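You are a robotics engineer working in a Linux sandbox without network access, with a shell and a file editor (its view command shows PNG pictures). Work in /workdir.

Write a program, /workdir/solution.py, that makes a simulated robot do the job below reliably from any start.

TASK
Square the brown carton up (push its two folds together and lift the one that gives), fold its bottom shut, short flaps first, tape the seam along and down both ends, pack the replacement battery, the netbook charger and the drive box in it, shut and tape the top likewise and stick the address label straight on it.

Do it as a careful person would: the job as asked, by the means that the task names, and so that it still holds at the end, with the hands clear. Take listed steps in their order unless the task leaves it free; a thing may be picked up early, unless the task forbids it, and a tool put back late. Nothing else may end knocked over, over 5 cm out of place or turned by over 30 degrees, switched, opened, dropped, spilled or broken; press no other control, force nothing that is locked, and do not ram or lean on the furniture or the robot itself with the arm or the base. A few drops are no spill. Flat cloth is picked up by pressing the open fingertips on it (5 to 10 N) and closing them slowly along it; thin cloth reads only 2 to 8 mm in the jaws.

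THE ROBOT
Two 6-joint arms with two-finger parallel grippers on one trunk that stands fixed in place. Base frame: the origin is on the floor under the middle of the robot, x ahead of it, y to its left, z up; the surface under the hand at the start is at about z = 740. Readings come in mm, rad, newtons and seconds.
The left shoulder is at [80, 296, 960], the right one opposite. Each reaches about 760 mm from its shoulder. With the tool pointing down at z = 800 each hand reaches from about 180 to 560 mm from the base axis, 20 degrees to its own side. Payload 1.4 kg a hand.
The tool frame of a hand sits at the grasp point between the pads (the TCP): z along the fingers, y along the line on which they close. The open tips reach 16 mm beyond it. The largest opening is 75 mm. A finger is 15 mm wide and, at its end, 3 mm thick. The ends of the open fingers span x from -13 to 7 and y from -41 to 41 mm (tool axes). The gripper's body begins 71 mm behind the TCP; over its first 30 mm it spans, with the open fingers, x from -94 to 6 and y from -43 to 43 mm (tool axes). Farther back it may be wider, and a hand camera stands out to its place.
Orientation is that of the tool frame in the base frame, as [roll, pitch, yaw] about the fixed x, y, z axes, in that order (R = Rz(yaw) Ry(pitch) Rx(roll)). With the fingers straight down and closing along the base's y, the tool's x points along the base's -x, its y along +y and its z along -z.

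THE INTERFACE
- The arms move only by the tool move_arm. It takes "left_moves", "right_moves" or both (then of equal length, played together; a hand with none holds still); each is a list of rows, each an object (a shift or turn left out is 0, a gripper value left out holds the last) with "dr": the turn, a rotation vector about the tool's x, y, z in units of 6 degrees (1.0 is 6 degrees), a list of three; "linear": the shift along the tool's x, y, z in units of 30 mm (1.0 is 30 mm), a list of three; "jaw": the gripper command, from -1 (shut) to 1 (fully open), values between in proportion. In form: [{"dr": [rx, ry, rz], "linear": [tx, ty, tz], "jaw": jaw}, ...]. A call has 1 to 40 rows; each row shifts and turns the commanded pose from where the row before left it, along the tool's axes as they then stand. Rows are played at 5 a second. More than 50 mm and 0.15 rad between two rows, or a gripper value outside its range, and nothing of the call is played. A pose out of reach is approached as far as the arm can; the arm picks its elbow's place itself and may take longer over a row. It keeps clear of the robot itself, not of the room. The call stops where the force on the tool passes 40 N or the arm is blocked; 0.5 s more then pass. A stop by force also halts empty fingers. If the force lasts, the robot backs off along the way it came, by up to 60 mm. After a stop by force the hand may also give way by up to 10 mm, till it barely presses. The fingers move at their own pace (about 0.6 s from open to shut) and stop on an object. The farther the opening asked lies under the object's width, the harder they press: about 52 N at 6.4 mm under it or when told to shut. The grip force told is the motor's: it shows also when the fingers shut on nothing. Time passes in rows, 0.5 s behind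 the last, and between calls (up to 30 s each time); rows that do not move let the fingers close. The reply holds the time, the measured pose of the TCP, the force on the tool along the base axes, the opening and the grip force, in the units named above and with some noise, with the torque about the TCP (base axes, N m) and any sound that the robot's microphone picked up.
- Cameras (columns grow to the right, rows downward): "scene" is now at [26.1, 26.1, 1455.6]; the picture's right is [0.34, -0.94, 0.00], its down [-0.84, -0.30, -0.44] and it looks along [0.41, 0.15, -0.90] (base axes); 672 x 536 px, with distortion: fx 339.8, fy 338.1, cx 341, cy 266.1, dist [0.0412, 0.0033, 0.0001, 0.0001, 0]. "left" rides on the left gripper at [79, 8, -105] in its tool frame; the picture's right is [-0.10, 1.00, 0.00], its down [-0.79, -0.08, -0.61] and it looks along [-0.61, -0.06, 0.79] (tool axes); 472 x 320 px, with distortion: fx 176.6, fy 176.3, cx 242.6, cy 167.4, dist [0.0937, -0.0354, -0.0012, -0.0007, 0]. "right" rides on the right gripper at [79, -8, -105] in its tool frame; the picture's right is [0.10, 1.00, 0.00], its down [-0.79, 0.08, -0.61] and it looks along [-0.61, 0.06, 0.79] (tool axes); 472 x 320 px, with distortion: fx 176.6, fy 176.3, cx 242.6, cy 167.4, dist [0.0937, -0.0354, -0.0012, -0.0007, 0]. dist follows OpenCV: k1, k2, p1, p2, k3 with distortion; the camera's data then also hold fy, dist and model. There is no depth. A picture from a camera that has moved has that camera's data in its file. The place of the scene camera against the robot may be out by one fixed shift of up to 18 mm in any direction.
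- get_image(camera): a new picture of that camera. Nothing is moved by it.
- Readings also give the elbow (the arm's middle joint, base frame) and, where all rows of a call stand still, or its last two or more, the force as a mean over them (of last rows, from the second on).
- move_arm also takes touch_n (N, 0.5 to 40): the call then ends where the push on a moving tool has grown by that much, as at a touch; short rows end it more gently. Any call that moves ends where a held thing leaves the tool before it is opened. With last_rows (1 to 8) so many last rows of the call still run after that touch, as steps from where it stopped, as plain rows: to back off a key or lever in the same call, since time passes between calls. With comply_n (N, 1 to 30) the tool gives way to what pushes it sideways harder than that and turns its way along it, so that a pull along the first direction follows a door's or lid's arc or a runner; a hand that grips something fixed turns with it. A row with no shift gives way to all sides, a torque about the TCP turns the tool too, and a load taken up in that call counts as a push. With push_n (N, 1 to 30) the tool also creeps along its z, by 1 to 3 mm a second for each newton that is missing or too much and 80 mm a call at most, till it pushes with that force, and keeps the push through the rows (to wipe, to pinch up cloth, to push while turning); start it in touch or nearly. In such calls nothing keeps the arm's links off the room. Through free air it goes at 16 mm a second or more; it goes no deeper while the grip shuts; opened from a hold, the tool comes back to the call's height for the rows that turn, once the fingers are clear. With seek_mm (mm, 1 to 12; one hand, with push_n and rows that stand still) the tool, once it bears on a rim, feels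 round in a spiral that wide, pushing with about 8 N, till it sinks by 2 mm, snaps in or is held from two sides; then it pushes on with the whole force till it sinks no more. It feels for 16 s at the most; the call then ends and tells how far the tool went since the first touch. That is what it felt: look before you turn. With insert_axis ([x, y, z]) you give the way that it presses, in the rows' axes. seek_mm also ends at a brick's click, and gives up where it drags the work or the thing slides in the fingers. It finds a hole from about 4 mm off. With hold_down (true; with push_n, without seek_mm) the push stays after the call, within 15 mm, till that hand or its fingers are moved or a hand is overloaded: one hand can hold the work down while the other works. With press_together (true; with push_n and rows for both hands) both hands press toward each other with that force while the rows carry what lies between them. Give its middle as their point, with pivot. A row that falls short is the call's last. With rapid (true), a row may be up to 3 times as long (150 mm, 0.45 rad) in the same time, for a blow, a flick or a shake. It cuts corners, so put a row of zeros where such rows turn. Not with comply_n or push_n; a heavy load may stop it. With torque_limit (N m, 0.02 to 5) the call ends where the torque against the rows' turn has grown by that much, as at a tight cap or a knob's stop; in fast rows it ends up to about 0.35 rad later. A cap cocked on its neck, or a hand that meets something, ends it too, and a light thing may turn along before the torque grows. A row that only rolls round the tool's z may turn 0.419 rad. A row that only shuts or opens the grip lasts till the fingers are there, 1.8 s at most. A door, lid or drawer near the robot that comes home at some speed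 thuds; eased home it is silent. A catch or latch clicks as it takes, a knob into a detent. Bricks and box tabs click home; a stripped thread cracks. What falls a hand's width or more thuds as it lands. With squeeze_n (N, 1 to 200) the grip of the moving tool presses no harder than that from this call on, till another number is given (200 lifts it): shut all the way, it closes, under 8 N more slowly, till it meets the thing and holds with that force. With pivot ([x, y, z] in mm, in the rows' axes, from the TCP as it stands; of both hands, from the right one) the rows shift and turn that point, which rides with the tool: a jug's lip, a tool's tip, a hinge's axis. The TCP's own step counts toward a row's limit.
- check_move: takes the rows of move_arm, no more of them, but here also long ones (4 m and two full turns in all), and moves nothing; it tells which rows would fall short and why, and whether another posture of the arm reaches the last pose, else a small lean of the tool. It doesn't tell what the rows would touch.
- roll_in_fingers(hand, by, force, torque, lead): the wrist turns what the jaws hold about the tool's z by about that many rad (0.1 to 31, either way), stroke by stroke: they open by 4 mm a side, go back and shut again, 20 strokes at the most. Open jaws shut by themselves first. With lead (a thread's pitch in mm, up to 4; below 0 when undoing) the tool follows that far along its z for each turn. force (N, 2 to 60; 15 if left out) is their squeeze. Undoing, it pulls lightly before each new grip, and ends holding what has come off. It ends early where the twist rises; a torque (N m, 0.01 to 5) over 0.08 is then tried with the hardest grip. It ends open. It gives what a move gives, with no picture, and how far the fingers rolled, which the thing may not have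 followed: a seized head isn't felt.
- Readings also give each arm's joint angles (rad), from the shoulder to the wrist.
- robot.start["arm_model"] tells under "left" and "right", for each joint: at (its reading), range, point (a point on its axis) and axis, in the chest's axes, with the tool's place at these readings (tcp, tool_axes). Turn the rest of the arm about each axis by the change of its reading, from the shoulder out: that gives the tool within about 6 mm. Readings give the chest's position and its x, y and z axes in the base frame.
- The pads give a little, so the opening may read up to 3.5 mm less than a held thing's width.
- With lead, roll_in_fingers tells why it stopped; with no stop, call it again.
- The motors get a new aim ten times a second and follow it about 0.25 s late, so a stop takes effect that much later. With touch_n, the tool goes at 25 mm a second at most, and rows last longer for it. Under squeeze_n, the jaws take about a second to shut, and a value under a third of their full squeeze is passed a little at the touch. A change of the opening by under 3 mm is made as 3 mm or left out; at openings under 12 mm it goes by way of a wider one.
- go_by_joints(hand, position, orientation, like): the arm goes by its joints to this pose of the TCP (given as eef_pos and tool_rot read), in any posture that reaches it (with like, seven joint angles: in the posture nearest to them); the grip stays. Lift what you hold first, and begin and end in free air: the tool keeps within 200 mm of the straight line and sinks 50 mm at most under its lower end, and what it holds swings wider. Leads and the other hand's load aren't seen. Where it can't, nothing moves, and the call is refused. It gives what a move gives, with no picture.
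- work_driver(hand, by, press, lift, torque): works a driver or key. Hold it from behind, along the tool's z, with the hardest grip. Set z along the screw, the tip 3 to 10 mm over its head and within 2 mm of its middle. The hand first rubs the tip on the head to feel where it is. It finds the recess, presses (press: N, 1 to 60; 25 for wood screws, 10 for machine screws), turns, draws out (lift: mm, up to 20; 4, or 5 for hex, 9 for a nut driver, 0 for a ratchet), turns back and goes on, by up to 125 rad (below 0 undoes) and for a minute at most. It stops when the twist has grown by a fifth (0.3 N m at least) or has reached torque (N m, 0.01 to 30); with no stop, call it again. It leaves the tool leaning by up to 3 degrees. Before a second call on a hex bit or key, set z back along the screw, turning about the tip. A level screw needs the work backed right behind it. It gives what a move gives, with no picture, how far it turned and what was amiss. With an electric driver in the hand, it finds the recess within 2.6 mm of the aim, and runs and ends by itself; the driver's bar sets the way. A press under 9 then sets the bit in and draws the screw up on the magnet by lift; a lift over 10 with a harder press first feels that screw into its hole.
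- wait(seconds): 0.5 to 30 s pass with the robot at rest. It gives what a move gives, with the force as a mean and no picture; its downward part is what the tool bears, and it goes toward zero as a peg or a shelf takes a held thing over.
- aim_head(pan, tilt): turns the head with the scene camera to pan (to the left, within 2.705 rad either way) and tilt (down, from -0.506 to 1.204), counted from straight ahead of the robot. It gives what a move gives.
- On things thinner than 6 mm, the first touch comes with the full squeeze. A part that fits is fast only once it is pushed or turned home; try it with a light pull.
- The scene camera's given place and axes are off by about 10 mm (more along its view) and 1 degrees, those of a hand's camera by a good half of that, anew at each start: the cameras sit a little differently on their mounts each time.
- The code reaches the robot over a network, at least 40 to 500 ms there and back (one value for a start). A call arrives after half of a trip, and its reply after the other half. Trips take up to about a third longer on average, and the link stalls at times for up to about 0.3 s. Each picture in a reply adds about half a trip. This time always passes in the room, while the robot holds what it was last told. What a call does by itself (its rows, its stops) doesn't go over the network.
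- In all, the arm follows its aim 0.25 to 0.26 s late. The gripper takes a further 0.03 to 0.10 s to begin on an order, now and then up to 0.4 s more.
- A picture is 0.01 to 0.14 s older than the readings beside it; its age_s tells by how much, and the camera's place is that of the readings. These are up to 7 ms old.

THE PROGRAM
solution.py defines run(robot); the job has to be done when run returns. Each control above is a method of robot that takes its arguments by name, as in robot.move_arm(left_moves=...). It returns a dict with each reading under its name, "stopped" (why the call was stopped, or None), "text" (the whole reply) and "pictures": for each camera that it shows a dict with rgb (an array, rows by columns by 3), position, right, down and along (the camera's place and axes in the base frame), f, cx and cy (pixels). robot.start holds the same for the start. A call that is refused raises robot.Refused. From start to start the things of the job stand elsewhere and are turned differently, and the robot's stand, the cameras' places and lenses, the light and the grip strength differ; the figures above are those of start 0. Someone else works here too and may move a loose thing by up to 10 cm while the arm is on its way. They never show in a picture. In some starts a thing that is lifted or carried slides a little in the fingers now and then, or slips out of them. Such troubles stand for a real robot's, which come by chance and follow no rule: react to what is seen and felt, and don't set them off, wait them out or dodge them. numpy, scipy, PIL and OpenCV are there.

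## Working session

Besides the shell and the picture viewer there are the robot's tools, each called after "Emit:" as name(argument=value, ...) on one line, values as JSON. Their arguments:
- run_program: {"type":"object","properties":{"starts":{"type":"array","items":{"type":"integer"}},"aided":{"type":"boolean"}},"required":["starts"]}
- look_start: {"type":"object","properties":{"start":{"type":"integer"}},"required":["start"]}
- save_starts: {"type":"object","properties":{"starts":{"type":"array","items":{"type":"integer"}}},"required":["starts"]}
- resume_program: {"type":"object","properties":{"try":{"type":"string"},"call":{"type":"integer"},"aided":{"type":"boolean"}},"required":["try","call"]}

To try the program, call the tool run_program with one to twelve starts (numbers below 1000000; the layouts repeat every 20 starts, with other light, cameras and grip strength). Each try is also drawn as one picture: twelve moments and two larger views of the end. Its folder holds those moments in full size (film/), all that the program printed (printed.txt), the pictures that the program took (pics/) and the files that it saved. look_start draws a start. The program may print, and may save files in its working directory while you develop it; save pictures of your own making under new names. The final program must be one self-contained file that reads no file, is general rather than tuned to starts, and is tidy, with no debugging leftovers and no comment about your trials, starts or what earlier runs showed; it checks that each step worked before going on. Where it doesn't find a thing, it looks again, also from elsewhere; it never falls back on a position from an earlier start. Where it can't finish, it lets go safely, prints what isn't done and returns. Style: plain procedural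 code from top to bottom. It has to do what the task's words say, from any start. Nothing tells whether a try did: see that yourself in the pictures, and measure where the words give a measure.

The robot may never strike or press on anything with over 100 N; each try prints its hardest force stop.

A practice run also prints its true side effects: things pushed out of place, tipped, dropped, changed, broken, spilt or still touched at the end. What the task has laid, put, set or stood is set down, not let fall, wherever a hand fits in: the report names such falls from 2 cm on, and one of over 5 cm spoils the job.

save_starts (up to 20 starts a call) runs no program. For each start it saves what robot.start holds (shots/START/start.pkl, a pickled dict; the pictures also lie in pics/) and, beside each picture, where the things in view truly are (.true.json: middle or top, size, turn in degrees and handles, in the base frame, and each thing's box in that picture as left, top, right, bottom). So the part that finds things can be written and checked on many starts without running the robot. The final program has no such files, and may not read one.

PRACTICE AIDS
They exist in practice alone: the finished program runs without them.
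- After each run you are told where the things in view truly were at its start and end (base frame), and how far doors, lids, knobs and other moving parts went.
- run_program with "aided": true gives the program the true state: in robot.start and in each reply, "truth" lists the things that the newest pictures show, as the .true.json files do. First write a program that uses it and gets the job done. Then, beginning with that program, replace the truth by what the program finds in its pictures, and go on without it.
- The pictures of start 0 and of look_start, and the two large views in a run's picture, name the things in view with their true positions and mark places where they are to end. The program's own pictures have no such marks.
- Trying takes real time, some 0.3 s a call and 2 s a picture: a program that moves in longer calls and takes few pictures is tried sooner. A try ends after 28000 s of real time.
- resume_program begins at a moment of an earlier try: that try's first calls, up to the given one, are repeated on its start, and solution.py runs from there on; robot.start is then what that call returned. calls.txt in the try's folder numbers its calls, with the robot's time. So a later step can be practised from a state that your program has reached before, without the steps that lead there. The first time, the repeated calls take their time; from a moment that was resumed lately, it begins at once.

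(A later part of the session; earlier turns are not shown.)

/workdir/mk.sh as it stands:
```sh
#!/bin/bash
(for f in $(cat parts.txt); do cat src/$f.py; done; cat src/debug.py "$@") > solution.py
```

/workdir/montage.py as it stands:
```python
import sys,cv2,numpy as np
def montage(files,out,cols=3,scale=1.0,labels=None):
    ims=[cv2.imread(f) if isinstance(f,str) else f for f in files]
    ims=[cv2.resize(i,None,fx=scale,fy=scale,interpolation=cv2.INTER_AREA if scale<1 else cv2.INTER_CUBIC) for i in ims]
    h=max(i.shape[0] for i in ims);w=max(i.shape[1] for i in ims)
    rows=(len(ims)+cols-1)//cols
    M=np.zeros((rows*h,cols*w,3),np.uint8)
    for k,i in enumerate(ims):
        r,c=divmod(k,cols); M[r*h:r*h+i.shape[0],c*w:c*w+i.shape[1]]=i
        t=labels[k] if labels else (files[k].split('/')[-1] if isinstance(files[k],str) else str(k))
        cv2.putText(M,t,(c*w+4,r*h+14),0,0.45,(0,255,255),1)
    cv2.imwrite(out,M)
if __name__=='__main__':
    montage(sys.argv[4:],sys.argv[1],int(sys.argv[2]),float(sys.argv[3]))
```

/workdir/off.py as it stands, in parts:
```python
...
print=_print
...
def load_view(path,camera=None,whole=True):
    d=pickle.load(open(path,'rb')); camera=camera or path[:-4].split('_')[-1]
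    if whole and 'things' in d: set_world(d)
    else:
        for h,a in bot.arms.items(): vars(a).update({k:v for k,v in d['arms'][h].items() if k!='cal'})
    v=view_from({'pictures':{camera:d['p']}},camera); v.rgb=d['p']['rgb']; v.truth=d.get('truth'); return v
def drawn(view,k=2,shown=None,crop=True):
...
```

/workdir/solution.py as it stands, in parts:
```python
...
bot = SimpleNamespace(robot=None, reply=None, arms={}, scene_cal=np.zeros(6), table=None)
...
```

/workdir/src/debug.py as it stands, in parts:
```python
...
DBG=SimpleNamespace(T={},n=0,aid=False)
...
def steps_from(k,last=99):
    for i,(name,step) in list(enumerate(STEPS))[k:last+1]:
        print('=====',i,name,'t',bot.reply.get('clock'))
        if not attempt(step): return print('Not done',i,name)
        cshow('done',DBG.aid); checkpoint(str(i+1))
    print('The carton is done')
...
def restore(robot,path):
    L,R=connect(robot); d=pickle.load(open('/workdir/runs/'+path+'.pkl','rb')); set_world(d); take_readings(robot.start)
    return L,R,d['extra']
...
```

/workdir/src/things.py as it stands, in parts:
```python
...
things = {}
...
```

```bash
cd /workdir; for s in 20 24 25; do grep -A12 "^landing" runs/076_start$s/log.txt | cut -c1-170| head -14; done; sed -n 55,104p runs/076_start53/log.txt | cut -c1-170; ls runs/076_start53 | tr '\n' ' '
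```

```text
landing 13.774351051234198 left -1 [410. 100. -75.]
#173 slid c [352.  74. 814.] -89.0 n [100   1   0] lw:90
move charger 8 left [568. 134. 122.] [535. 300. 122.] 15.0
take charger left 39.8
   in hand charger ('left',) [0.8] [-1.8  0.1 -0.6  0.  -0.5 -0.1]
#204  charger true [530.0, 300.0, 754.0] -57.0 0 mine [534.7 301.6 122.2]
  [211] STOP stopped in row 6 (left hand): the held thing left the tool; the commanded pose is now the measured one
   jaw 32 31.5 flap in tool [ 1. -1. -0.] err [6. 1. 7.] bbf:-10 ftf:2 lw:91
   jaw 0 2.8 flap in tool [-4. -7.  1.] err [1. 1. 1.] bbf:-10 ftf:4 lw:86
#216 shut c [395.  76. 866.] -91.0 n [ 80  -2 -60] bbf:-10 ftf:4 lw:86
2.8
#220 hang c [350.  84. 904.] -75.0 n [ 37   9 -92] bbf:-8 ftf:4 lw:86
#222 touch c [350.  80. 876.] -75.0 n [ 35   7 -93] bbf:-6 ftf:4 lw:87
landing 14.310765772451369 right 1 [390. -40. -75.]
move charger 11 left [308. 111.  58.] [305. 125.  36.] 0.0
take charger left 39.6
   in hand charger ('left',) [0.8] [ 0.4  0.1  0.5  0.2  1.  -0.2]
#151  charger true [296.0, 132.0, 754.0] -143.0 0 mine [303.2 125.4  35.3]
move drive box 11 left [487. 114. 160.] [480. 175. 160.] 0.0
take drive box left 55.0
   in hand drive box ('left',) [1.] [-0.9  0.1  1.5  0.  -0.1  0. ]
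#180  drive box true [476.0, 179.0, 751.0] -20.0 0 mine [483.4 174.7 159.6]
   jaw 32 31.6 flap in tool [-6. -5.  6.] err [ 2. -0.  4.] bbf:-5 lw:87
   jaw 0 3.0 flap in tool [-10.   2.  13.] err [4. 2. 7.] bbf:-4 ftf:4 lw:85
#192 shut c [ 386. -102.  868.] -76.0 n [ 73  18 -66] bbf:-4 ftf:4 lw:85
3.0
landing 12.203187905010967 left -1 [390. 120. -90.]
move charger 7 left [263. 174. 107.] [275. 325. 107.] 30.0
take charger left 39.8
   in hand charger ('left',) [1.] [-1.2  0.   2.1 -0.1 -1.   0. ]
#143  charger true [267.0, 323.0, 754.0] 108.0 0 mine [273.7 325.4 108.2]
move drive box 6 left [572. 192.  72.] [550. 325.  94.] 15.0
   fit drive box left 0.64 0.64 0.64 [569.1 193.   71.4]
take drive box left 54.9
   in hand drive box ('left',) [0.7] [ 0.6  0.  -1.5  0.  -1.   0. ]
   fit drive box left 0.50 0.02 0.26 [548.  323.3  92.5]
#172  drive box true [541.0, 322.0, 751.0] 94.0 0 mine [548.  323.3  92.5]
  [181] STOP stopped in row 6 (left hand): the held thing left the tool; the commanded pose is now the measured one
   jaw 32 31.6 flap in tool [ 1. -3.  0.] err [ 4. -3.  6.] bbf:-9 lw:88
#217 th100 c [344.  96. 814.] -92.0 n [100  -4   0] ltf:6 lw:102
    r p [339.9  13.2 903.2] err [-4.7 -1.2  6.5] [0.4 0.9 0. ] felt [ 0.6  1.8 -8. ] F [ -7. -10.   4.] w 50.0
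    l p [358.3 202.5 757.3] err [-0.7  3.2 -0.7] [-0.1  0.5  0.7] felt [-0.1 -2.1 -0.5] F [-4.  4. -0.] w 0.8
#221 over c [348. 136. 793.] -93.0 n [100  -5   0] lw:135
    r p [346.3  89.1 865.2] err [-4.4 -3.9 11.8] [-0.9  0.6  0.2] felt [ 0.8  1.9 -9.2] F [-6. -9.  6.] w 50.0
#229 done c [346.  80. 814.] -93.0 n [100  -5   0] lw:90
== checkpoint 2 call 229
===== 2 stand it bottom up t 485.0
   fit leaflet scene 0.62 0.62 0.62 [704.7 104.8 -92. ]
   fit charger scene 0.10 0.13 0.31 [573.5  58.3  85.2]
   fit drive box scene 0.70 [538.5 222.8 -27.4]
landing 12.236588408658315 left -1 [410.  60. -90.]
#245 slid c [346.  80. 814.] -93.0 n [100  -5   0] lw:90
move charger 5 left [562.  81. 112.] [555. 325. 112.] 30.0
take charger left 39.8
   in hand charger ('left',) [0.8] [-3.4 -0.2  0.8  0.  -1.4 -0.3]
#271  charger true [550.0, 330.0, 754.0] 114.0 0 mine [553.5 323.4 113.5]
move drive box 2 left [532. 225. -28.] [ 330. -125.   17.] 0.0
take drive box left 54.8
   in hand drive box ('left',) [1.] [-6.2  0.1 -6.1 -0.2 -1.7  0.4]
   fit drive box left 0.55 0.45 0.46 [ 329.4 -124.7   17.3]
#300  drive box true [331.0, -115.0, 751.0] -163.0 0 mine [ 329.4 -124.7   17.3]
   jaw 32 31.6 flap in tool [13. 28. 30.] err [-4.  7. -8.] bbf:12 lw:90
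   jaw 0 0.0 flap in tool [  15. -101.   33.] err [ -9.   4. -17.] bbf:12 lw:90
#316 shut c [384.  90. 814.] -94.0 n [100  -8   0] bbf:12 lw:90
0.0
   jaw 60 59.6 flap in tool [16. 35. 24.] err [ -8.   4. -10.] bbf:15 lw:89
Trouble: the jaws missed the carton's flap
   fit leaflet scene 0.48 0.46 0.46 [717.3 103.6 -90.5]
   fit carton scene 0.44 0.64 [386.   79.8 -94.8 161.    3.5  -2.3  -3.1   7.7  -1.2]
moved carton [349.4  73.5 -93.6 161.    2.1   3.8  -4.5   3.1   0.3] [386.   79.8 -94.8 161.    3.5  -2.3  -3.1   7.7  -1.2]
landing 12.236588408658315 left -1 [410.  60. -90.]
   fit carton scene 0.61 0.55 0.38 [393.1  75.9 -94.8 161.    4.9  -2.7  -3.1   7.4  -2.2]
   jaw 32 32.0 flap in tool [12.  9. 31.] err [ 0.  0. -3.] bbf:19 fbf:3 lw:91
   jaw 0 0.0 flap in tool [  10. -114.   31.] err [ -4.   0. -10.] bbf:15 lw:90
#339 shut c [415.  86. 814.] -98.0 n [ 99 -13   0] bbf:15 lw:90
0.0
   jaw 60 59.6 flap in tool [ 7. 25. 21.] err [-3.  1. -7.] bbf:15 lw:90
Trouble: the jaws missed the carton's flap
   fit leaflet scene 0.47 0.55 0.55 [713.9 103.8 -89.5]
   fit carton scene 0.38 0.63 0.62 [417.   66.7 -98.3 161.   -1.1   0.3  -4.9  13.6  -4.2]
moved carton [386.   79.8 -94.8 161.    3.5  -2.3  -3.1   7.7  -1.2] [417.   66.7 -98.3 161.   -1.1   0.3  -4.9  13.6  -4.2]
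landing 12.236588408658315 left -1 [410.  60. -90.]
   fit carton scene 0.61 0.41 0.36 [422.3  61.  -99.4 161.   -2.1   0.3  -4.9  15.2  -6.4]
   jaw 32 31.8 flap in tool [12.  6. 28.] err [-1.  1. -3.] bbf:20 fbf:3 lw:92
   jaw 0 0.0 flap in tool [   9. -113.   28.] err [ -7.   1. -15.] bbf:16 lw:90
#363 shut c [442.  81. 814.] -100.0 n [ 98 -18   0] bbf:16 lw:90
0.0
   jaw 60 60.2 flap in tool [10. -6. 23.] err [ 1. -5.  3.] bbf:27 fbf:5 lw:88
Trouble: the jaws missed the carton's flap
calls.txt ck_1.pkl ck_2.pkl ck_survey.pkl film film.png log.txt pics printed.txt solution.py v005_scene.pkl v005_scene.png v008_left.pkl v008_left.png v011_left.pkl v011_left.png v014_left.pkl v014_left.png v017_left.pkl v017_left.png v020_left.pkl v020_left.png v023_left.pkl v023_left.png v026_left.pkl v026_left.png v029_left.pkl v029_left.png v032_left.pkl v032_left.png v036_right.pkl v036_right.png v039_right.pkl v039_right.png v042_right.pkl v042_right.png v045_right.pkl v045_right.png v048_right.pkl v048_right.png v051_right.pkl v051_right.png v054_right.pkl v054_right.png v057_right.pkl v057_right.png v060_right.pkl v060_right.png v063_scene.pkl v063_scene.png v066_scene.pkl v066_scene.png v073_left.pkl v073_left.png v084_left.pkl v084_left.png v095_left.pkl v095_left.png v102_left.pkl v102_left.png v113_left.pkl v113_left.png v124_left.pkl v124_left.png v131_left.pkl v131_left.png v141_left.pkl v141_left.png v148_right.pkl v148_right.png v179_scene.pkl v179_scene.png v189_right.pkl v189_right.png v228_scene.pkl v228_scene.png v231_scene.pkl v231_scene.png v237_left.pkl v237_left.png v247_left.pkl v247_left.png v254_left.pkl v254_left.png v261_left.pkl v261_left.png v271_left.pkl v271_left.png v278_left.pkl v278_left.png v289_left.pkl v289_left.png v300_left.pkl v300_left.png v305_scene.pkl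 v305_scene.png v324_scene.pkl v324_scene.png v329_scene.pkl v329_scene.png v346_scene.pkl v346_scene.png v352_scene.pkl v352_scene.png 
```

```bash
cd /workdir; cat off.py; cat src/vision.py
```

```text
for f in open('/workdir/parts.txt').read().split()+['debug']: exec(open(f'/workdir/src/{f}.py').read())
print=_print
import sys,glob
from montage import montage
bot.arms={s:SimpleNamespace(side=s,bias=np.zeros(6),drive=np.zeros(6),cal=np.zeros(15),load=None,held=None,holds=(),push=np.zeros(3),point=TIP,jaw=40.,width=40.,q=vec(-0.95,0,1.25,1.2,np.pi/2,0)) for s in SIDES}
L,R=bot.arms['left'],bot.arms['right']
def load_view(path,camera=None,whole=True):
    d=pickle.load(open(path,'rb')); camera=camera or path[:-4].split('_')[-1]
    if whole and 'things' in d: set_world(d)
    else:
        for h,a in bot.arms.items(): vars(a).update({k:v for k,v in d['arms'][h].items() if k!='cal'})
    v=view_from({'pictures':{camera:d['p']}},camera); v.rgb=d['p']['rgb']; v.truth=d.get('truth'); return v
def drawn(view,k=2,shown=None,crop=True):
    im=cv2.resize(view.rgb[:,:,::-1],None,fx=k,fy=k,interpolation=cv2.INTER_CUBIC); mask=open_pixels(view); pose=camera_pose(view); U=[]
    cs=cv2.findContours((cv2.resize(mask,None,fx=k,fy=k)>.99).astype('u1'),cv2.RETR_LIST,cv2.CHAIN_APPROX_SIMPLE)[0]; cv2.drawContours(im,cs,-1,(255,0,255),1)
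    for t in shown or things.values():
        m=edge_marks(view,t,mask,3); e=edge_errors(view,pose,parts_of(t),m)
        for u,e_,w in zip(m.pixels+m.normal*e[:,None],e,m.weight):
            u=(u+.5)*k-.5; U.append(u); cv2.circle(im,tuple((u*16).astype(int)),14,(0,255,0) if abs(e_)<1 and w>.2 else (0,0,255),-1,cv2.LINE_AA,4)
    if crop and U: lo=np.maximum(np.min(U,0)-25,0).astype(int); hi=(np.max(U,0)+25).astype(int); im=im[lo[1]:hi[1],lo[0]:hi[0]]
    return im
def truth_of(run):
    T={}
    for f in sorted(glob.glob(f'/workdir/runs/{run}/*.pkl')):
        for t in pickle.load(open(f,'rb')).get('truth') or []: T[t['name']]=t
    return T

# ---------------------------------------------------------------- seeing

# How brightness, green / blue and red / green change from a part of each kind to what lies round it.
CONTRAST = np.array([(1.2, 0.6, 0.6), (-1.3, 0, 0), (0.8, 11, -18), (0.2, 0.6, -2), (0, 1.8, -0.5), (-2.5, 1.5, 0), (0, -1, -4.5)])


def view_from(reply, camera):
    picture = reply["pictures"][camera]
    rgb = cv2.GaussianBlur(picture["rgb"].astype(np.float32), (0, 0), 0.7) + 8
    view = SimpleNamespace(
        camera=camera, f=vec(picture["f"], picture.get("fy", picture["f"])), c=vec(picture["cx"], picture["cy"]),
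        dist=np.array(picture.get("dist", [0.0] * 5)), position=np.array(picture["position"], float),
        axes=Rot.from_matrix(axes_of(picture["right"], picture["down"], picture["along"])).as_matrix(),
        colours=np.dstack([rgb.mean(2), np.log(rgb[..., 1] / rgb[..., 2]), np.log(rgb[..., 0] / rgb[..., 1])]),
        arms={side: (arm.q + flex(arm, arm.q), arm.width) for side, arm in bot.arms.items()}, nudge=np.zeros(6))
    if camera in SIDES:
        p, R = forward(camera, bot.arms[camera].q)[:2]
        view.position, view.axes = (view.position - p) @ R, R.T @ view.axes
    return view


def look(camera):
    call("wait", seconds=0.5)
    return view_from(call("get_image", camera=camera), camera)


def shifted(pose, by):
    return pose[0] + by[:3], Rot.from_rotvec(by[3:]).as_matrix() @ pose[1]


def camera_pose(view):
    if view.camera == "scene":
        return shifted((view.position, view.axes), bot.scene_cal + view.nudge)
    cal = bot.arms[view.camera].cal
    p, R = true_pose(view.camera, view.arms[view.camera][0], cal)
    position, axes = shifted((view.position, view.axes), cal[9:])
    return shifted((p + R @ position, R @ axes), view.nudge)


def project(view, pose, points):
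    d = (points - pose[0]) @ pose[1]
    x, y = np.moveaxis(d[..., :2] / np.maximum(d[..., 2:], 1e-3), -1, 0)
    k1, k2, p1, p2, k3 = view.dist
    r2 = np.minimum(x * x + y * y, 3.0)
    g = 1 + r2 * (k1 + r2 * (k2 + r2 * k3))
    bent = np.stack([x * g + 2 * p1 * x * y + p2 * (r2 + 2 * x * x), y * g + p1 * (r2 + 2 * y * y) + 2 * p2 * x * y], -1)
    return np.where(x[..., None] ** 2 + y[..., None] ** 2 < 4, view.c + view.f * bent, -99)


def sample(image, pixels, blank=0):
    at = pixels.reshape(-1, 2).astype(np.float32)
    padded = np.resize(at, (len(at) // 1000 + 1, 1000, 2))
    values = cv2.remap(image, padded, None, cv2.INTER_LINEAR, borderValue=blank)
    return values.reshape((-1,) + image.shape[2:])[:len(at)].reshape(pixels.shape[:-1] + image.shape[2:])


def hit_distance(eye, rays, box):
    """How far along unit rays a box is met (infinite where it is not)."""
    start, way = (eye - box[0]) @ box[1], rays @ box[1] + 1e-9
    a, b = (-box[2] - start) / way, (box[2] - start) / way
    enter, leave = np.minimum(a, b).max(-1), np.maximum(a, b).min(-1)
    return np.where((enter < leave) & (leave > 0), enter, np.inf)


def open_pixels(view):
    """1 where the robot itself is not in the picture, else 0."""
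    rows, columns = view.colours.shape[:2]
    grid = np.dstack(np.meshgrid(np.arange(1.5, columns, 4), np.arange(1.5, rows, 4)))
    flat = cv2.undistortPoints(((grid - view.c) / view.f).reshape(-1, 1, 2), np.eye(3), view.dist)[:, 0]
    eye, axes = camera_pose(view)
    rays = unit(np.c_[flat, np.ones(len(flat))]) @ axes.T
    balls = np.vstack([body(bot.arms[side], q, width, holds=()) for side, (q, width) in view.arms.items()])
    to = balls[:, :3] - eye
    balls, to = balls[size(to) > balls[:, 3] + 25], to[size(to) > balls[:, 3] + 25]
    clear = (rays @ to.T < np.sqrt(size(to) ** 2 - (balls[:, 3] + 2) ** 2)).all(1) & np.isinf(hit_distance(eye, rays, CHEST))
    mask = cv2.resize(clear.reshape(grid.shape[:2]).astype(np.float32), (columns, rows))
    return cv2.erode(mask, np.ones((7, 7)), borderValue=0)


def silhouette(piece, eye, spacing):
    """Points round a part as it is seen from the eye, with the outward direction at each."""
    middle, axes, half, _, bevel = piece
    a = np.radians(np.arange(5.625, 360, 11.25))
    ring = np.c_[np.cos(a), np.sin(a)] * bevel + np.sign(np.c_[np.cos(a), np.sin(a)]) * (half[:2] - bevel)
    corners = middle + np.vstack([np.c_[ring, np.full(len(a), z)] for z in (-half[2], half[2])]) @ axes.T
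    d = (corners - eye) @ tool_axes(middle - eye, vec(0.6, 0.7, 0.3))
    hull = cv2.convexHull((1000 * d[:, :2] / np.maximum(d[:, 2:], 1)).astype(np.float32), returnPoints=False)[:, 0]
    start, edge = corners[hull], corners[np.roll(hull, -1)] - corners[hull]
    ends = np.cumsum(size(edge))
    at = np.arange(spacing / 2, ends[-1], spacing)
    i = np.searchsorted(ends, at)
    points = start[i] + edge[i] * (1 - (ends[i] - at) / size(edge[i]))[:, None]
    outward = unit(np.cross(edge[i], points - eye))
    return points, outward * np.sign(((points - middle) * outward).sum(1))[:, None]


def outline(parts, eye, spacing, others=(), inner=False):
    """Visible edge points of a thing's parts: the points, their outward directions and the number of their part.

    Edges of card that are seen against other card count only if inner is set; then it is also told which these are."""
    points, outward = zip(*[silhouette(piece, eye, spacing) for piece in parts])
    number = np.repeat(np.arange(len(parts)), [len(p) for p in points])
    points, outward = np.vstack(points), np.vstack(outward)
    kinds, faces = (np.array([piece[i] for piece in parts])[number] for i in (3, 1))
    rays, far = unit(points + 4 * outward - eye), size(points - eye)
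    keep, within = kinds != UNSEEN, np.zeros(len(points), bool)
    for k, piece in enumerate(list(parts) + list(others)):
        met = hit_distance(eye, rays, (piece[0], piece[1], piece[2] - piece[4] * vec(0.12, 0.12, 0)))
        met[number == k] = np.inf
        flush = (np.abs(faces[:, :, 2] @ piece[1][:, 2]) > 0.95) & (met < far + 25)
        alike = (kinds == piece[3]) & np.isfinite(met)
        keep &= np.where(alike, inner & (kinds == CARD) & ~flush & (met > far - 5), met > far - 1)
        within |= alike
    return (points[keep], outward[keep], number[keep], within[keep])[:3 + inner]


def contrast(view, pose, parts, points, outward, number, mask, wood=None):
    """How much the picture looks like an edge at each point, from -1 to 1, and how far the point is in view."""
    narrow = np.array([piece[2][:2].min() for piece in parts])[number, None]
    depth = np.minimum(narrow, 5 + narrow / 14)
    inside, outside = project(view, pose, points - outward * depth), project(view, pose, points + outward * np.maximum(depth, 6))
    inner, outer = sample(view.colours, inside, 1), sample(view.colours, outside, 1)
    weights, seen = CONTRAST[[parts[k][3] for k in number]], sample(mask, inside)
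    fits = [np.clip((differ(inner, around) * weights).sum(-1), -1, 1) for around in (outer, outer if wood is None else wood)]
    return (fits[0] + fits[1]) / 2 * seen, seen


def differ(inner, outer):
    change = outer - inner
    change[..., 0] = np.log(np.maximum(outer[..., 0], 1) / np.maximum(inner[..., 0], 1))
    return change


def wood_colour(view, pose, mask):
    pixels = project(view, pose, np.dstack(np.meshgrid(np.arange(250, 620, 10.0), np.arange(-500, 280, 10.0), TABLE)).reshape(-1, 3))
    pixels = pixels[sample(mask, pixels) > 0.99]
    return np.median(sample(view.colours, pixels), axis=0) if len(pixels) > 600 else None


def other_parts(thing):
    return [piece for t in things.values() if t is not thing for piece in parts_of(t)]


def search(view, thing, xs, ys, yaws):
    """Put the thing at that place within the ranges where the picture fits it best, and tell how well."""
    pose, mask, best = camera_pose(view), open_pixels(view), (-1.0, thing.state)
    for piece in other_parts(thing):
        cv2.fillConvexPoly(mask, project(view, pose, silhouette(piece, pose[0], 5)[0]).round().astype(np.int32), 0)
    wood = wood_colour(view, pose, mask)
    tiles = [np.array_split(np.arange(*span, 5.0), np.ceil((span[1] - span[0]) / 170)) for span in (xs, ys)]
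    for tile in [np.dstack(np.meshgrid(x, y, 0.0)).reshape(-1, 3) for x in tiles[0] for y in tiles[1]]:
        middle = tile.mean(0)
        for yaw in yaws:
            parts = parts_of(thing, np.r_[middle[:2], yaw, thing.state[3:]])
            points, outward, number = outline(parts, pose[0], max(p[2].max() for p in parts) / 5)
            fit, seen = contrast(view, pose, parts, points + (tile - middle)[:, None], outward, number, mask, wood)
            score = fit.sum(1) / np.maximum(seen.sum(1), 0.7 * len(points))
            if score.max() > best[0]:
                best = score.max(), np.r_[tile[score.argmax(), :2], yaw, thing.state[3:]]
    thing.state = best[1]
    return best[0]


def edge_marks(view, thing, mask, reach):
    """Where the picture shows the thing's edges, looking up to reach pixels from where they should be."""
    pose, parts = camera_pose(view), parts_of(thing)
    spacing = 4.5 * size(parts[0][0] - pose[0]) / view.f[0]
    edges = outline(parts, pose[0], spacing, other_parts(thing), True)
    points, outward, number, within = (one[sample(mask, project(view, pose, edges[0])) > 0.99] for one in edges)
    pixels = project(view, pose, points)
    along = unit(project(view, pose, points + unit(np.cross(outward, points - pose[0]))) - pixels)
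    normal = along[:, ::-1] * vec(1, -1)
    normal *= np.sign(((project(view, pose, points + outward) - pixels) * normal).sum(1))[:, None]
    offsets = np.arange(-reach - 1, reach + 2)
    profile = sum(sample(view.colours, (pixels + k * along)[:, None] + offsets[:, None] * normal[:, None], 1) for k in (-1.5, 0, 1.5)) / 3
    change = profile[:, 2:] - profile[:, :-2]
    change[..., 0] /= maximum_filter1d(profile[..., 0], 9, axis=1)[:, 1:-1] + 1
    strength = (change * CONTRAST[[parts[k][3] for k in number], None].reshape(-1, 1, 3)).sum(-1)
    card = np.array([parts[k][3] == CARD for k in number], bool)
    strength[card] = np.maximum(strength[card] * ~within[card, None], 1.3 * np.abs(change[card, :, 0]))
    peak = np.pad((strength[:, 1:-1] >= strength[:, :-2]) & (strength[:, 1:-1] >= strength[:, 2:]), ((0, 0), (1, 1)))
    k = np.clip((peak * strength * np.exp(-(offsets[1:-1] / reach) ** 2)).argmax(1), 1, 2 * reach - 1)
    before, top, after = (strength[np.arange(len(k)), k + i] for i in (-1, 0, 1))
    shift = k - reach + np.clip((before - after) / np.minimum(2 * (before - 2 * top + after), -1e-6), -1, 1)
    weight = np.clip((top - 0.08) / 0.25, 0, 1) * peak[np.arange(len(k)), k]
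    own = np.array([(point - parts[k][0]) @ parts[k][1] for point, k in zip(points, number)]).reshape(-1, 3)
    return SimpleNamespace(own=own, number=number, pixels=pixels + shift[:, None] * normal, normal=normal, weight=weight)


def edge_errors(view, pose, parts, marks):
    middles, axes = (np.array([p[i] for p in parts])[marks.number] for i in (0, 1))
    return ((project(view, pose, middles + apply(axes, marks.own)) - marks.pixels) * marks.normal).sum(1)


def adjust(views, shown, free, reaches=(6, 4, 3), more=list):
    """Change the free arrays till the edges of the shown things lie where the views have them.

    Each entry of free is (array, expected values, their spread); more gives further errors to make small.
    Tells the share of edges that fit in each view."""
    expected, spread = (np.concatenate([np.broadcast_to(f[i], f[0].shape) for f in free]) for i in (1, 2))

    def errors(x):
        for (array, _, _), values in zip(free, np.split(expected + x * spread, np.cumsum([len(f[0]) for f in free]))):
            array[:] = values
        parts = [parts_of(thing) for thing in shown]
        return [np.concatenate([edge_errors(view, pose, p, m) for p, m in zip(parts, row)])
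                for view, pose, row in zip(views, map(camera_pose, views), marks)] + [np.ravel(more())]

    x = (np.concatenate([f[0] for f in free]) - expected) / spread
    for reach in reaches:
        marks = [[edge_marks(view, thing, mask, reach) for thing in shown] for view, mask in zip(views, map(open_pixels, views))]
        weights = [np.concatenate([m.weight for m in row]) for row in marks] + [np.full(np.size(more()), 30.0)]
        e = np.concatenate(errors(x))
        slope = np.column_stack([(np.concatenate(errors(x + 1e-3 * step)) - e) / 1e-3 for step in np.eye(len(x))])
        change = np.zeros(len(x))
        for scale in np.geomspace(reach, max(0.5, reach / 6), 8):
            w = np.concatenate(weights) / (1 + ((e + slope @ change) / scale) ** 2)
            change = -np.linalg.solve(slope.T @ (slope * w[:, None]) + np.eye(len(x)), slope.T @ (e * w) + x)
        x = x + change
        left = errors(x)
    return [((np.abs(e) < 1) & (w > 0.2)).sum() / max(len(e), 20) for e, w in zip(left[:-1], weights)]
```

```bash
cd /workdir; cat src/survey.py; cat dry.py; cat alldry.sh
```

```text
# ---------------------------------------------------------------- getting to know the table and the arms

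# Where each thing may lie at the start: the ranges of x and y, and the turns to try.
PLACES = {"leaflet": ((640, 950), (-80, 380), range(-102, -77, 3)),
          "feeder": ((450, 830), (-420, 120), range(-132, -47, 7)),
          "gun": ((280, 660), (-640, -160), range(-35, 46, 5)),
          "carton": ((180, 580), (-240, 200), range(-126, -53, 3)),
          "drive box": ((170, 730), (-300, 520), range(0, 180, 12)),
          "battery": ((170, 730), (-300, 520), range(0, 180, 6)),
          "charger": ((170, 730), (-300, 520), range(0, 180, 12))}
MOUNT = {side: (vec(79, 8 * s, -105), axes_of(vec(-0.10 * s, 1, 0), vec(-0.79, -0.08 * s, -0.61), vec(-0.61, -0.06 * s, 0.79)))
         for side, s in zip(SIDES, (1, -1))}
APEXES = np.array([(5.5, 39.5, 16), (5.5, -39.5, 16)])       # the open fingertips as a hand's camera sees them
ARM_SPREAD = np.r_[np.radians([1, 1, 1.2, 3, 1.5, 1.5]), 8, 8, 6, 6, 6, 6, np.radians([0.7, 0.7, 0.7])]
SCENE_SPREAD = np.r_[13, 13, 13, np.radians([1, 1, 1])]
NUDGE_SPREAD = np.r_[0.7, 0.7, 0.7, np.radians([0.12, 0.12, 0.12])]


def find_all():
    """Find every thing in the scene picture, turning the head for those that don't show."""
    found = []
    for pan, tilt in ((0, 1.0), (0.35, 0.9), (-0.35, 0.9), (0, 0.75)):
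        call("aim_head", pan=pan, tilt=tilt)
        view = look("scene")
        for name in [name for name in PLACES if name not in found]:
            thing = new_thing(name, 0, 0, 0)
            if search(view, thing, *PLACES[name]) > 0.42:
                adjust([view], [thing], [(thing.state, thing.state.copy(), 15.0)])
                found.append(name)
            else:
                del things[name]
        if len(found) == len(PLACES):
            if pan or tilt != 1.0:
                call("aim_head", pan=0, tilt=1.0)
                view = look("scene")
            return view
    raise Trouble("not found: " + ", ".join(name for name in PLACES if name not in found))


def in_sight(arm, pose, targets):
    """Which targets the hand's camera sees from each pose, past the fingers, and how far away they are."""
    (p, R), (position, axes) = pose, MOUNT[arm.side]
    d = (targets - (p + R @ position)[..., None, :]) @ (R @ axes)
    u, v = np.abs(d[..., 0]) / np.maximum(d[..., 2], 1), d[..., 1] / np.maximum(d[..., 2], 1)
    return (u < 1.05) & (v > -0.75) & ((v < -0.05) | ((u > 0.35 + v * 1.1) & (v < 0.6))), size(d)


def survey_poses(arm, targets, count):
    """Poses that differ much in their joint angles and that all show many of the targets."""
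    q = np.random.default_rng(1).uniform([-0.3, -0.1, 0.6, -0.3, 0.6, -1.8], [1.3, 1.1, 2.1, 1.4, 2.55, 1.8], (12000, 6))
    p, R = true_pose(arm.side, q, arm.cal)
    seen, far = in_sight(arm, (p, R), targets)
    worth = (seen * np.minimum(1, 330 / far)).sum(1) * (ease_of(arm, (p, R)) > 40) * (p[:, 2] > 850)
    best = np.argsort(-worth)[:250]
    chosen = [best[0]]
    while len(chosen) < count:
        apart = size((q[best, None] - q[chosen]) * vec(2, 2, 2, 1.5, 1.5, 0.7)).min(1)
        chosen.append(best[np.argmax(apart * worth[best])])
    order = [chosen.pop(0)]
    while chosen:
        order.append(chosen.pop(int(np.argmin(size(q[chosen] - q[order[-1]])))))
    return list(zip(p[order], R[order]))


def align(view):
    """Nudge a hand's view so that the things lie where its picture has them."""
    (eye, axes), mask = camera_pose(view), open_pixels(view)
    sweep = np.radians(np.arange(-8, 8.1, 1.0))
    turns = np.stack(np.meshgrid(sweep, sweep, sweep[2::3]), -1).reshape(-1, 3) @ axes.T
    score = 0
    for thing in things.values():
        parts = parts_of(thing)
        points, outward, number = outline(parts, eye, max(p[2].max() for p in parts) / 5, other_parts(thing))
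        points = eye + (points - eye) @ Rot.from_rotvec(turns).as_matrix()
        score = score + (contrast(view, (eye, axes), parts, points, outward, number, mask)[0]).sum(1)
    view.nudge[3:] = turns[np.argmax(score)]
    adjust([view], list(things.values()), [(view.nudge, view.nudge.copy(), vec(12, 12, 12, 0.04, 0.04, 0.04))], (8, 6, 4, 3))


def apex_pixels(view):
    return project(view, shifted((view.position, view.axes), bot.arms[view.camera].cal[9:]), APEXES)


def seen_apexes(views):
    """Where several pictures of one hand's camera show its open fingertips."""
    bright = np.percentile([view.colours[..., 0] for view in views], 85, axis=0).astype(np.float32)
    found = []
    for at in apex_pixels(views[0]):
        grid = at + np.dstack(np.meshgrid(*[np.arange(-10, 10.1, 0.25)] * 2))
        patch = sample(bright, grid)
        labels = cv2.connectedComponents((patch < (patch.min() + np.median(patch[:40])) / 2).astype(np.uint8))[1]
        finger = grid[labels == labels[-1, patch[-1].argmin()]]
        found.append(finger[finger[:, 1] < finger[:, 1].min() + 3].mean(0))
    return np.array(found)


def calibrate(scene, series):
    """Work out the true places of the cameras, the hands and the things together, from a series of views by each hand."""
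    views, shown = [scene] + sum(series, []), list(things.values())
    for view in views[1:]:
        align(view)
    free = [(bot.scene_cal, 0, SCENE_SPREAD)] + [(arm.cal, 0, ARM_SPREAD) for arm in bot.arms.values()]
    free += [(thing.state, thing.state.copy(), 30.0) for thing in shown] + [(view.nudge, 0, NUDGE_SPREAD) for view in views[1:]]
    adjust(views, shown, free, (4, 5, 4))
    apexes = np.array([seen_apexes(one) for one in series])
    return adjust(views, shown, free, (4, 3), lambda: apexes - [apex_pixels(one[0]) for one in series])


def table_edges(view):
    """The x of the table's near edge and the y of its left edge, as far as the picture shows its wood."""
    pose, mask = camera_pose(view), open_pixels(view)
    xs, ys = np.arange(150, 620, 5.0), np.arange(600, -500, -5.0)
    pixels = project(view, pose, np.dstack(np.meshgrid(xs, ys, TABLE)))
    change = differ(sample(view.colours, pixels, 1), wood_colour(view, pose, mask))
    wood = (np.abs(change) < vec(0.6, 0.25, 0.12)).all(-1) & (sample(mask, pixels) > 0.99)
    wood = cv2.morphologyEx(wood.astype(np.uint8), cv2.MORPH_OPEN, np.ones((5, 5)))
    return np.percentile(xs[wood.argmax(1)[wood.any(1)]], 35), np.percentile(ys[wood.argmax(0)[wood.any(0)]], 65)


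def on_table(points):
    """How far from the table's edges points lie."""
    return np.minimum(points[..., 0] - bot.table[0], bot.table[1] - points[..., 1])


def survey():
    new_thing("all", 0, 0, 0, model=[part((450, 0, 0), (400, 700, 85), UNSEEN), part((800, 150, 133), (190, 300, 133), UNSEEN)])
    park(*bot.arms.values())
    del things["all"]
    scene, series = find_all(), []
    targets = [parts_of(things[name])[0][0] for name in ITEMS + ("feeder", "gun")] * 2
    origin, axes = frame_of(things["carton"].state)
    targets += [origin + axes @ vec(x, y, 5) for x in (-110, 250) for y in (-110, 110)]
    for arm in bot.arms.values():
        series.append([])
        for pose in survey_poses(arm, np.array(targets), 9):
            travel(arm, pose)
            series[-1].append(look(arm.side))
        park(arm)
    if np.median(calibrate(scene, series)) < 0.4:
        raise Trouble("the cameras' pictures don't agree")
    for arm in bot.arms.values():
        arm.goal, arm.bias = pose_of(arm), np.zeros(6)
    bot.table = table_edges(scene)
"""dry-run solution.py without the simulator: arms go exactly to their goals, every look confirms the belief. usage: dry.py [layout]"""
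import sys,pickle,glob,numpy as np,time
G={'__name__':'x'}; exec(open('solution.py').read(),G)
bot,DBG,things=G['bot'],G['DBG'],G['things']; NS=G['SimpleNamespace']
def mk(side): return NS(side=side,bias=np.zeros(6),drive=np.zeros(6),cal=np.zeros(15),load=None,held=None,holds=(),push=np.zeros(3),point=G['TIP'],jaw=75.,width=75.,q=G['PARKED'].copy(),force=np.zeros(3))
def call(name,**a): DBG.n+=1; bot.reply={'stopped':None,'heard':'rip'}; return bot.reply
def follow(*moves,**k):
    DBG.n+=1; n=max(len(m[1]) for m in moves); wm,wg,wa,wt=99,99,99,99; bot.heard=getattr(bot,'heard',[])+['rip','snap']
    for i in range(n):
        for arm,path,*push in moves:
            if push: arm.push=np.array(push[0],float)
            arm.goal=path[min(i,len(path)-1)]; arm.q,m=G['joints_for'](arm,*arm.goal); wm=min(wm,np.degrees(m)); arm.aim=arm.goal; arm.width=max(arm.jaw,3)
        B=[G['body'](a,a.q) for a in bot.arms.values()]
        wa=min(wa,G['ball_gap'](*B).min()); wg=min(wg,*[min(G['box_gap'](b,G['CHEST']).min(),G['box_gap'](b,G['NECK']).min()) for b in B])
        wt=min([wt]+[G['thing_gap'](np.vstack(B),things[t]).min() for t in ('leaflet','feeder') if t in things])
    if wm<2 or wg<3 or wa<22 or wt<3:
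        f=sys._getframe(1); names=[]
        while f and len(names)<3: names.append(f.f_code.co_name); f=f.f_back
        print(f'   !! {DBG.n} {names} {[m[0].side[0] for m in moves]} margin {wm:.0f} trunk {wg:.0f} arms {wa:.0f} fixed {wt:.0f}',np.degrees(moves[0][0].q).round() if wm<2 else '')
def set_jaw(arm,w,**k): arm.jaw=w; arm.width=max(w,sys._getframe(1).f_locals.get('width',0 if sys._getframe(1).f_code.co_name=='take_label' else 3))
def restore(robot,path):
    d=pickle.load(open('/workdir/runs/'+path+'.pkl','rb')); bot.arms={s:mk(s) for s in G['SIDES']}; G['set_world'](d)
    return bot.arms['left'],bot.arms['right'],d['extra']
def connect(robot):
    bot.arms={s:mk(s) for s in G['SIDES']}
    for a in bot.arms.values(): a.goal=a.aim=G['pose_of'](a)
    return bot.arms['left'],bot.arms['right']
def survey():
    exec(open('layouts.py').read(),G); G['glob']=glob; assert G['layout'](int(sys.argv[1]))
nop=lambda *a,**k:None
G.update(felt=lambda a:a.push+1e-3,call=call,follow=follow,restore=restore,set_jaw=set_jaw,connect=connect,survey=survey,look=nop,refit=lambda *a:0.7,grip_seen=lambda a,n,g,c:g,
  **{n:nop for n in 'snap checkpoint brief cshow settle tshow flapshow heldshow errs views lshow nearest laidshow'.split()})
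if 'DRY' in G: G['DRY'](G)
DBG.dry=1; G['print']=print; bot.robot=NS(Refused=KeyboardInterrupt,start={}); bot.reply={}; t=time.time(); G['run'](bot.robot); print('dry end, calls',DBG.n,'cpu %.0f'%(time.time()-t))
#!/bin/bash
export OMP_NUM_THREADS=1 OPENBLAS_NUM_THREADS=1
echo "$@" | tr ' ' '\n' | xargs -P2 -I{} sh -c 'python dry.py {} > tmp/d{}.txt 2>&1'
for s in "$@"; do echo "L$s moves $(grep -c '^move ' tmp/d$s.txt) $(tail -1 tmp/d$s.txt) | $(grep '^work' tmp/d$s.txt | cut -c1-70)"; grep '!!\|Trouble\|Not done\|Error' tmp/d$s.txt | grep -v "take_label.*fixed -\?[0-2] " | cut -c1-150 | head -6; done
```

```bash
cd /workdir; export OMP_NUM_THREADS=1 OPENBLAS_NUM_THREADS=1; cat > t40.py <<'E'
from off import *
ims=[]
for f in ('v228_scene','v305_scene','v329_scene'):
    v=load_view('runs/076_start53/%s.pkl'%f); print(f,things['carton'].state,[ (t['name'],t['centre'],t.get('now')) for t in v.truth if 'carton' in t['name'] and ('bottom' in t['name'] or t['name']=='brown carton')])
    im=drawn(v,3,[things['carton']]); cv2.imwrite('tmp/%s.png'%f,im); ims.append('tmp/%s.png'%f)
print(bot.scene_cal, L.cal)
E
python t40.py; python montage.py tmp/m.png 3 1 tmp/v228_scene.png tmp/v305_scene.png tmp/v329_scene.png; cat > exp/h1.py <<'E'
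def run(robot):
    L,R,_=restore(robot,'076_start20/ck_6'); DBG.aid=True
    steps_from(6)
E
./mk.sh exp/h1.py; grep checkpoint runs/076_start20/log.txt
```

```text
v228_scene [349.6  78.7 -94.5 161.    0.    0.    0.    0.    0. ] [('brown carton', [346.0, 79.0, 742.0], None)]
v305_scene [349.4  73.5 -93.6 161.    2.1   3.8  -4.5   3.1   0.3] [('brown carton', [343.0, 90.0, 742.0], None), ('brown carton back bottom flap', [260.0, 99.0, 882.0], 4.9), ('brown carton right bottom flap', [261.0, -16.0, 813.0], 0.0), ('brown carton left bottom flap', [268.0, 208.0, 813.0], 0.0), ('brown carton front bottom flap', [261.0, 93.0, 742.0], 0.9)]
v329_scene [386.   79.8 -94.8 161.    3.5  -2.3  -3.1   7.7  -1.2] [('brown carton', [385.0, 89.0, 742.0], None), ('brown carton back bottom flap', [305.0, 97.0, 877.0], 13.1), ('brown carton right bottom flap', [299.0, -16.0, 814.0], -0.2), ('brown carton left bottom flap', [316.0, 208.0, 814.0], 0.0), ('brown carton front bottom flap', [304.0, 96.0, 742.0], 0.9)]
[ 7.4 12.2  1.4  0.  -0.  -0. ] [-0.   0.  -0.  -0.  -0.  -0.  -2.9 -6.   5.5  4.  -2.  -4.1 -0.  -0.  -0. ]
== checkpoint survey call 62
== checkpoint 1 call 65
== checkpoint 2 call 158
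== checkpoint 3 call 230
== checkpoint 4 call 265
== checkpoint 5 call 357
== checkpoint 6 call 387
```

View /workdir/tmp/m.png

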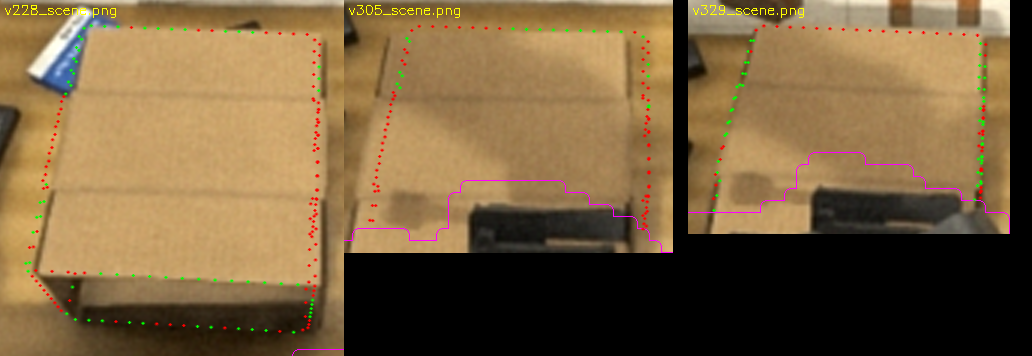

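Emit:
resume_program(try="076_start20", call=387, aided=true)

```text
start 20: the program ran to its end; ended at 1707 s after 382 calls; force stops 0; side effects: none; picture: runs/078_start20/film.png
truly, at the start (base frame, mm): brown carton middle [264.0, 34.0, 742.0], turned -82.0 degrees; replacement battery middle [210.0, 329.0, 749.0], turned 90.0 degrees; brown carton inside top [225.0, 28.0, 813.0], turned -82.0 degrees; netbook charger middle [510.0, 138.0, 754.0], turned -58.0 degrees; drive box middle [352.0, 397.0, 751.0], turned 164.0 degrees; address label middle [607.0, -85.0, 815.0], turned -101.0 degrees; brown carton back wall middle [284.0, -105.0, 751.0], turned to 178.0 degrees (shut 90.0, open 0.0); brown carton back bottom flap middle [203.0, -116.0, 751.0], turned to 0.0 degrees (shut 90.0, open 0.0); brown carton back top flap middle [364.0, -93.0, 751.0], turned to 0.0 degrees (shut 90.0, open 0.0); brown carton left wall middle [259.0, 74.0, 748.0], turned to 2.0 degrees (shut 90.0, open 0.0); brown carton front bottom flap middle [184.0, 22.0, 742.0], turned to 0.0 degrees (shut 90.0, open 0.0); brown carton front top flap middle [345.0, 45.0, 742.0], turned to 0.0 degrees (shut 90.0, open 0.0); brown carton left bottom flap middle [182.0, 63.0, 748.0], turned to 0.0 degrees (shut 90.0, open 0.0); brown carton left top flap middle [335.0, 84.0, 748.0], turned to 0.0 degrees (shut 90.0, open 0.0); red tape gun middle [401.0, -272.0, 769.0], turned 11.0 degrees; label feeder middle [633.0, -90.0, 777.0], turned -101.0 degrees
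truly, at the end (base frame, mm): brown carton middle [332.0, 94.0, 787.0], turned 76.0 degrees; replacement battery middle [446.0, 70.0, 756.0], turned -104.0 degrees; netbook charger middle [226.0, 274.0, 754.0], turned -82.0 degrees; drive box middle [352.0, 397.0, 751.0], turned 164.0 degrees; address label middle [607.0, -85.0, 815.0], turned -101.0 degrees; folded blue t-shirt middle [313.0, -630.0, 771.0], turned -89.0 degrees; folded grey t-shirt middle [305.0, -638.0, 750.0], turned -91.0 degrees
truly, parts that move: brown carton back wall turns from 90 (shut) to 0 (open) degrees: 178 at the start, 92.7 to 178 on the way, 92.8 at the end; brown carton back bottom flap turns from 90 (shut) to 0 (open) degrees: 0 at the start, 0 to 90.4 on the way, 90.1 at the end; brown carton back top flap turns from 90 (shut) to 0 (open) degrees: 0 at the start, -10.5 to 1.4 on the way, -2.4 at the end; brown carton left wall turns from 90 (shut) to 0 (open) degrees: 2 at the start, 2 to 87.3 on the way, 87.2 at the end; brown carton front bottom flap turns from 90 (shut) to 0 (open) degrees: 0 at the start, 0 to 90.4 on the way, 90 at the end; brown carton front top flap turns from 90 (shut) to 0 (open) degrees: 0 at the start, -0.5 to 1.3 on the way, 0.4 at the end; brown carton left bottom flap turns from 90 (shut) to 0 (open) degrees: 0 at the start, 0 to 90.2 on the way, 89.8 at the end; brown carton left top flap turns from 90 (shut) to 0 (open) degrees: 0 at the start, 0 to 1.2 on the way, 1.2 at the end
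590 Trouble: the left arm was stopped on its way: row 2 (row 2: the arm would meet the robot's body; short by 1.0 mm and 0.07 rad)
729 Trouble: the right arm was stopped on its way: row 1 (row 1: the arm would meet the robot's body; short by 9.0 mm and 0.017 rad)
762 Trouble: the right arm was stopped on its way: row 1 (row 1: the arm would meet the robot's body; short by 4.0 mm and 0.017 rad)
765 Not done 9 pack it
```

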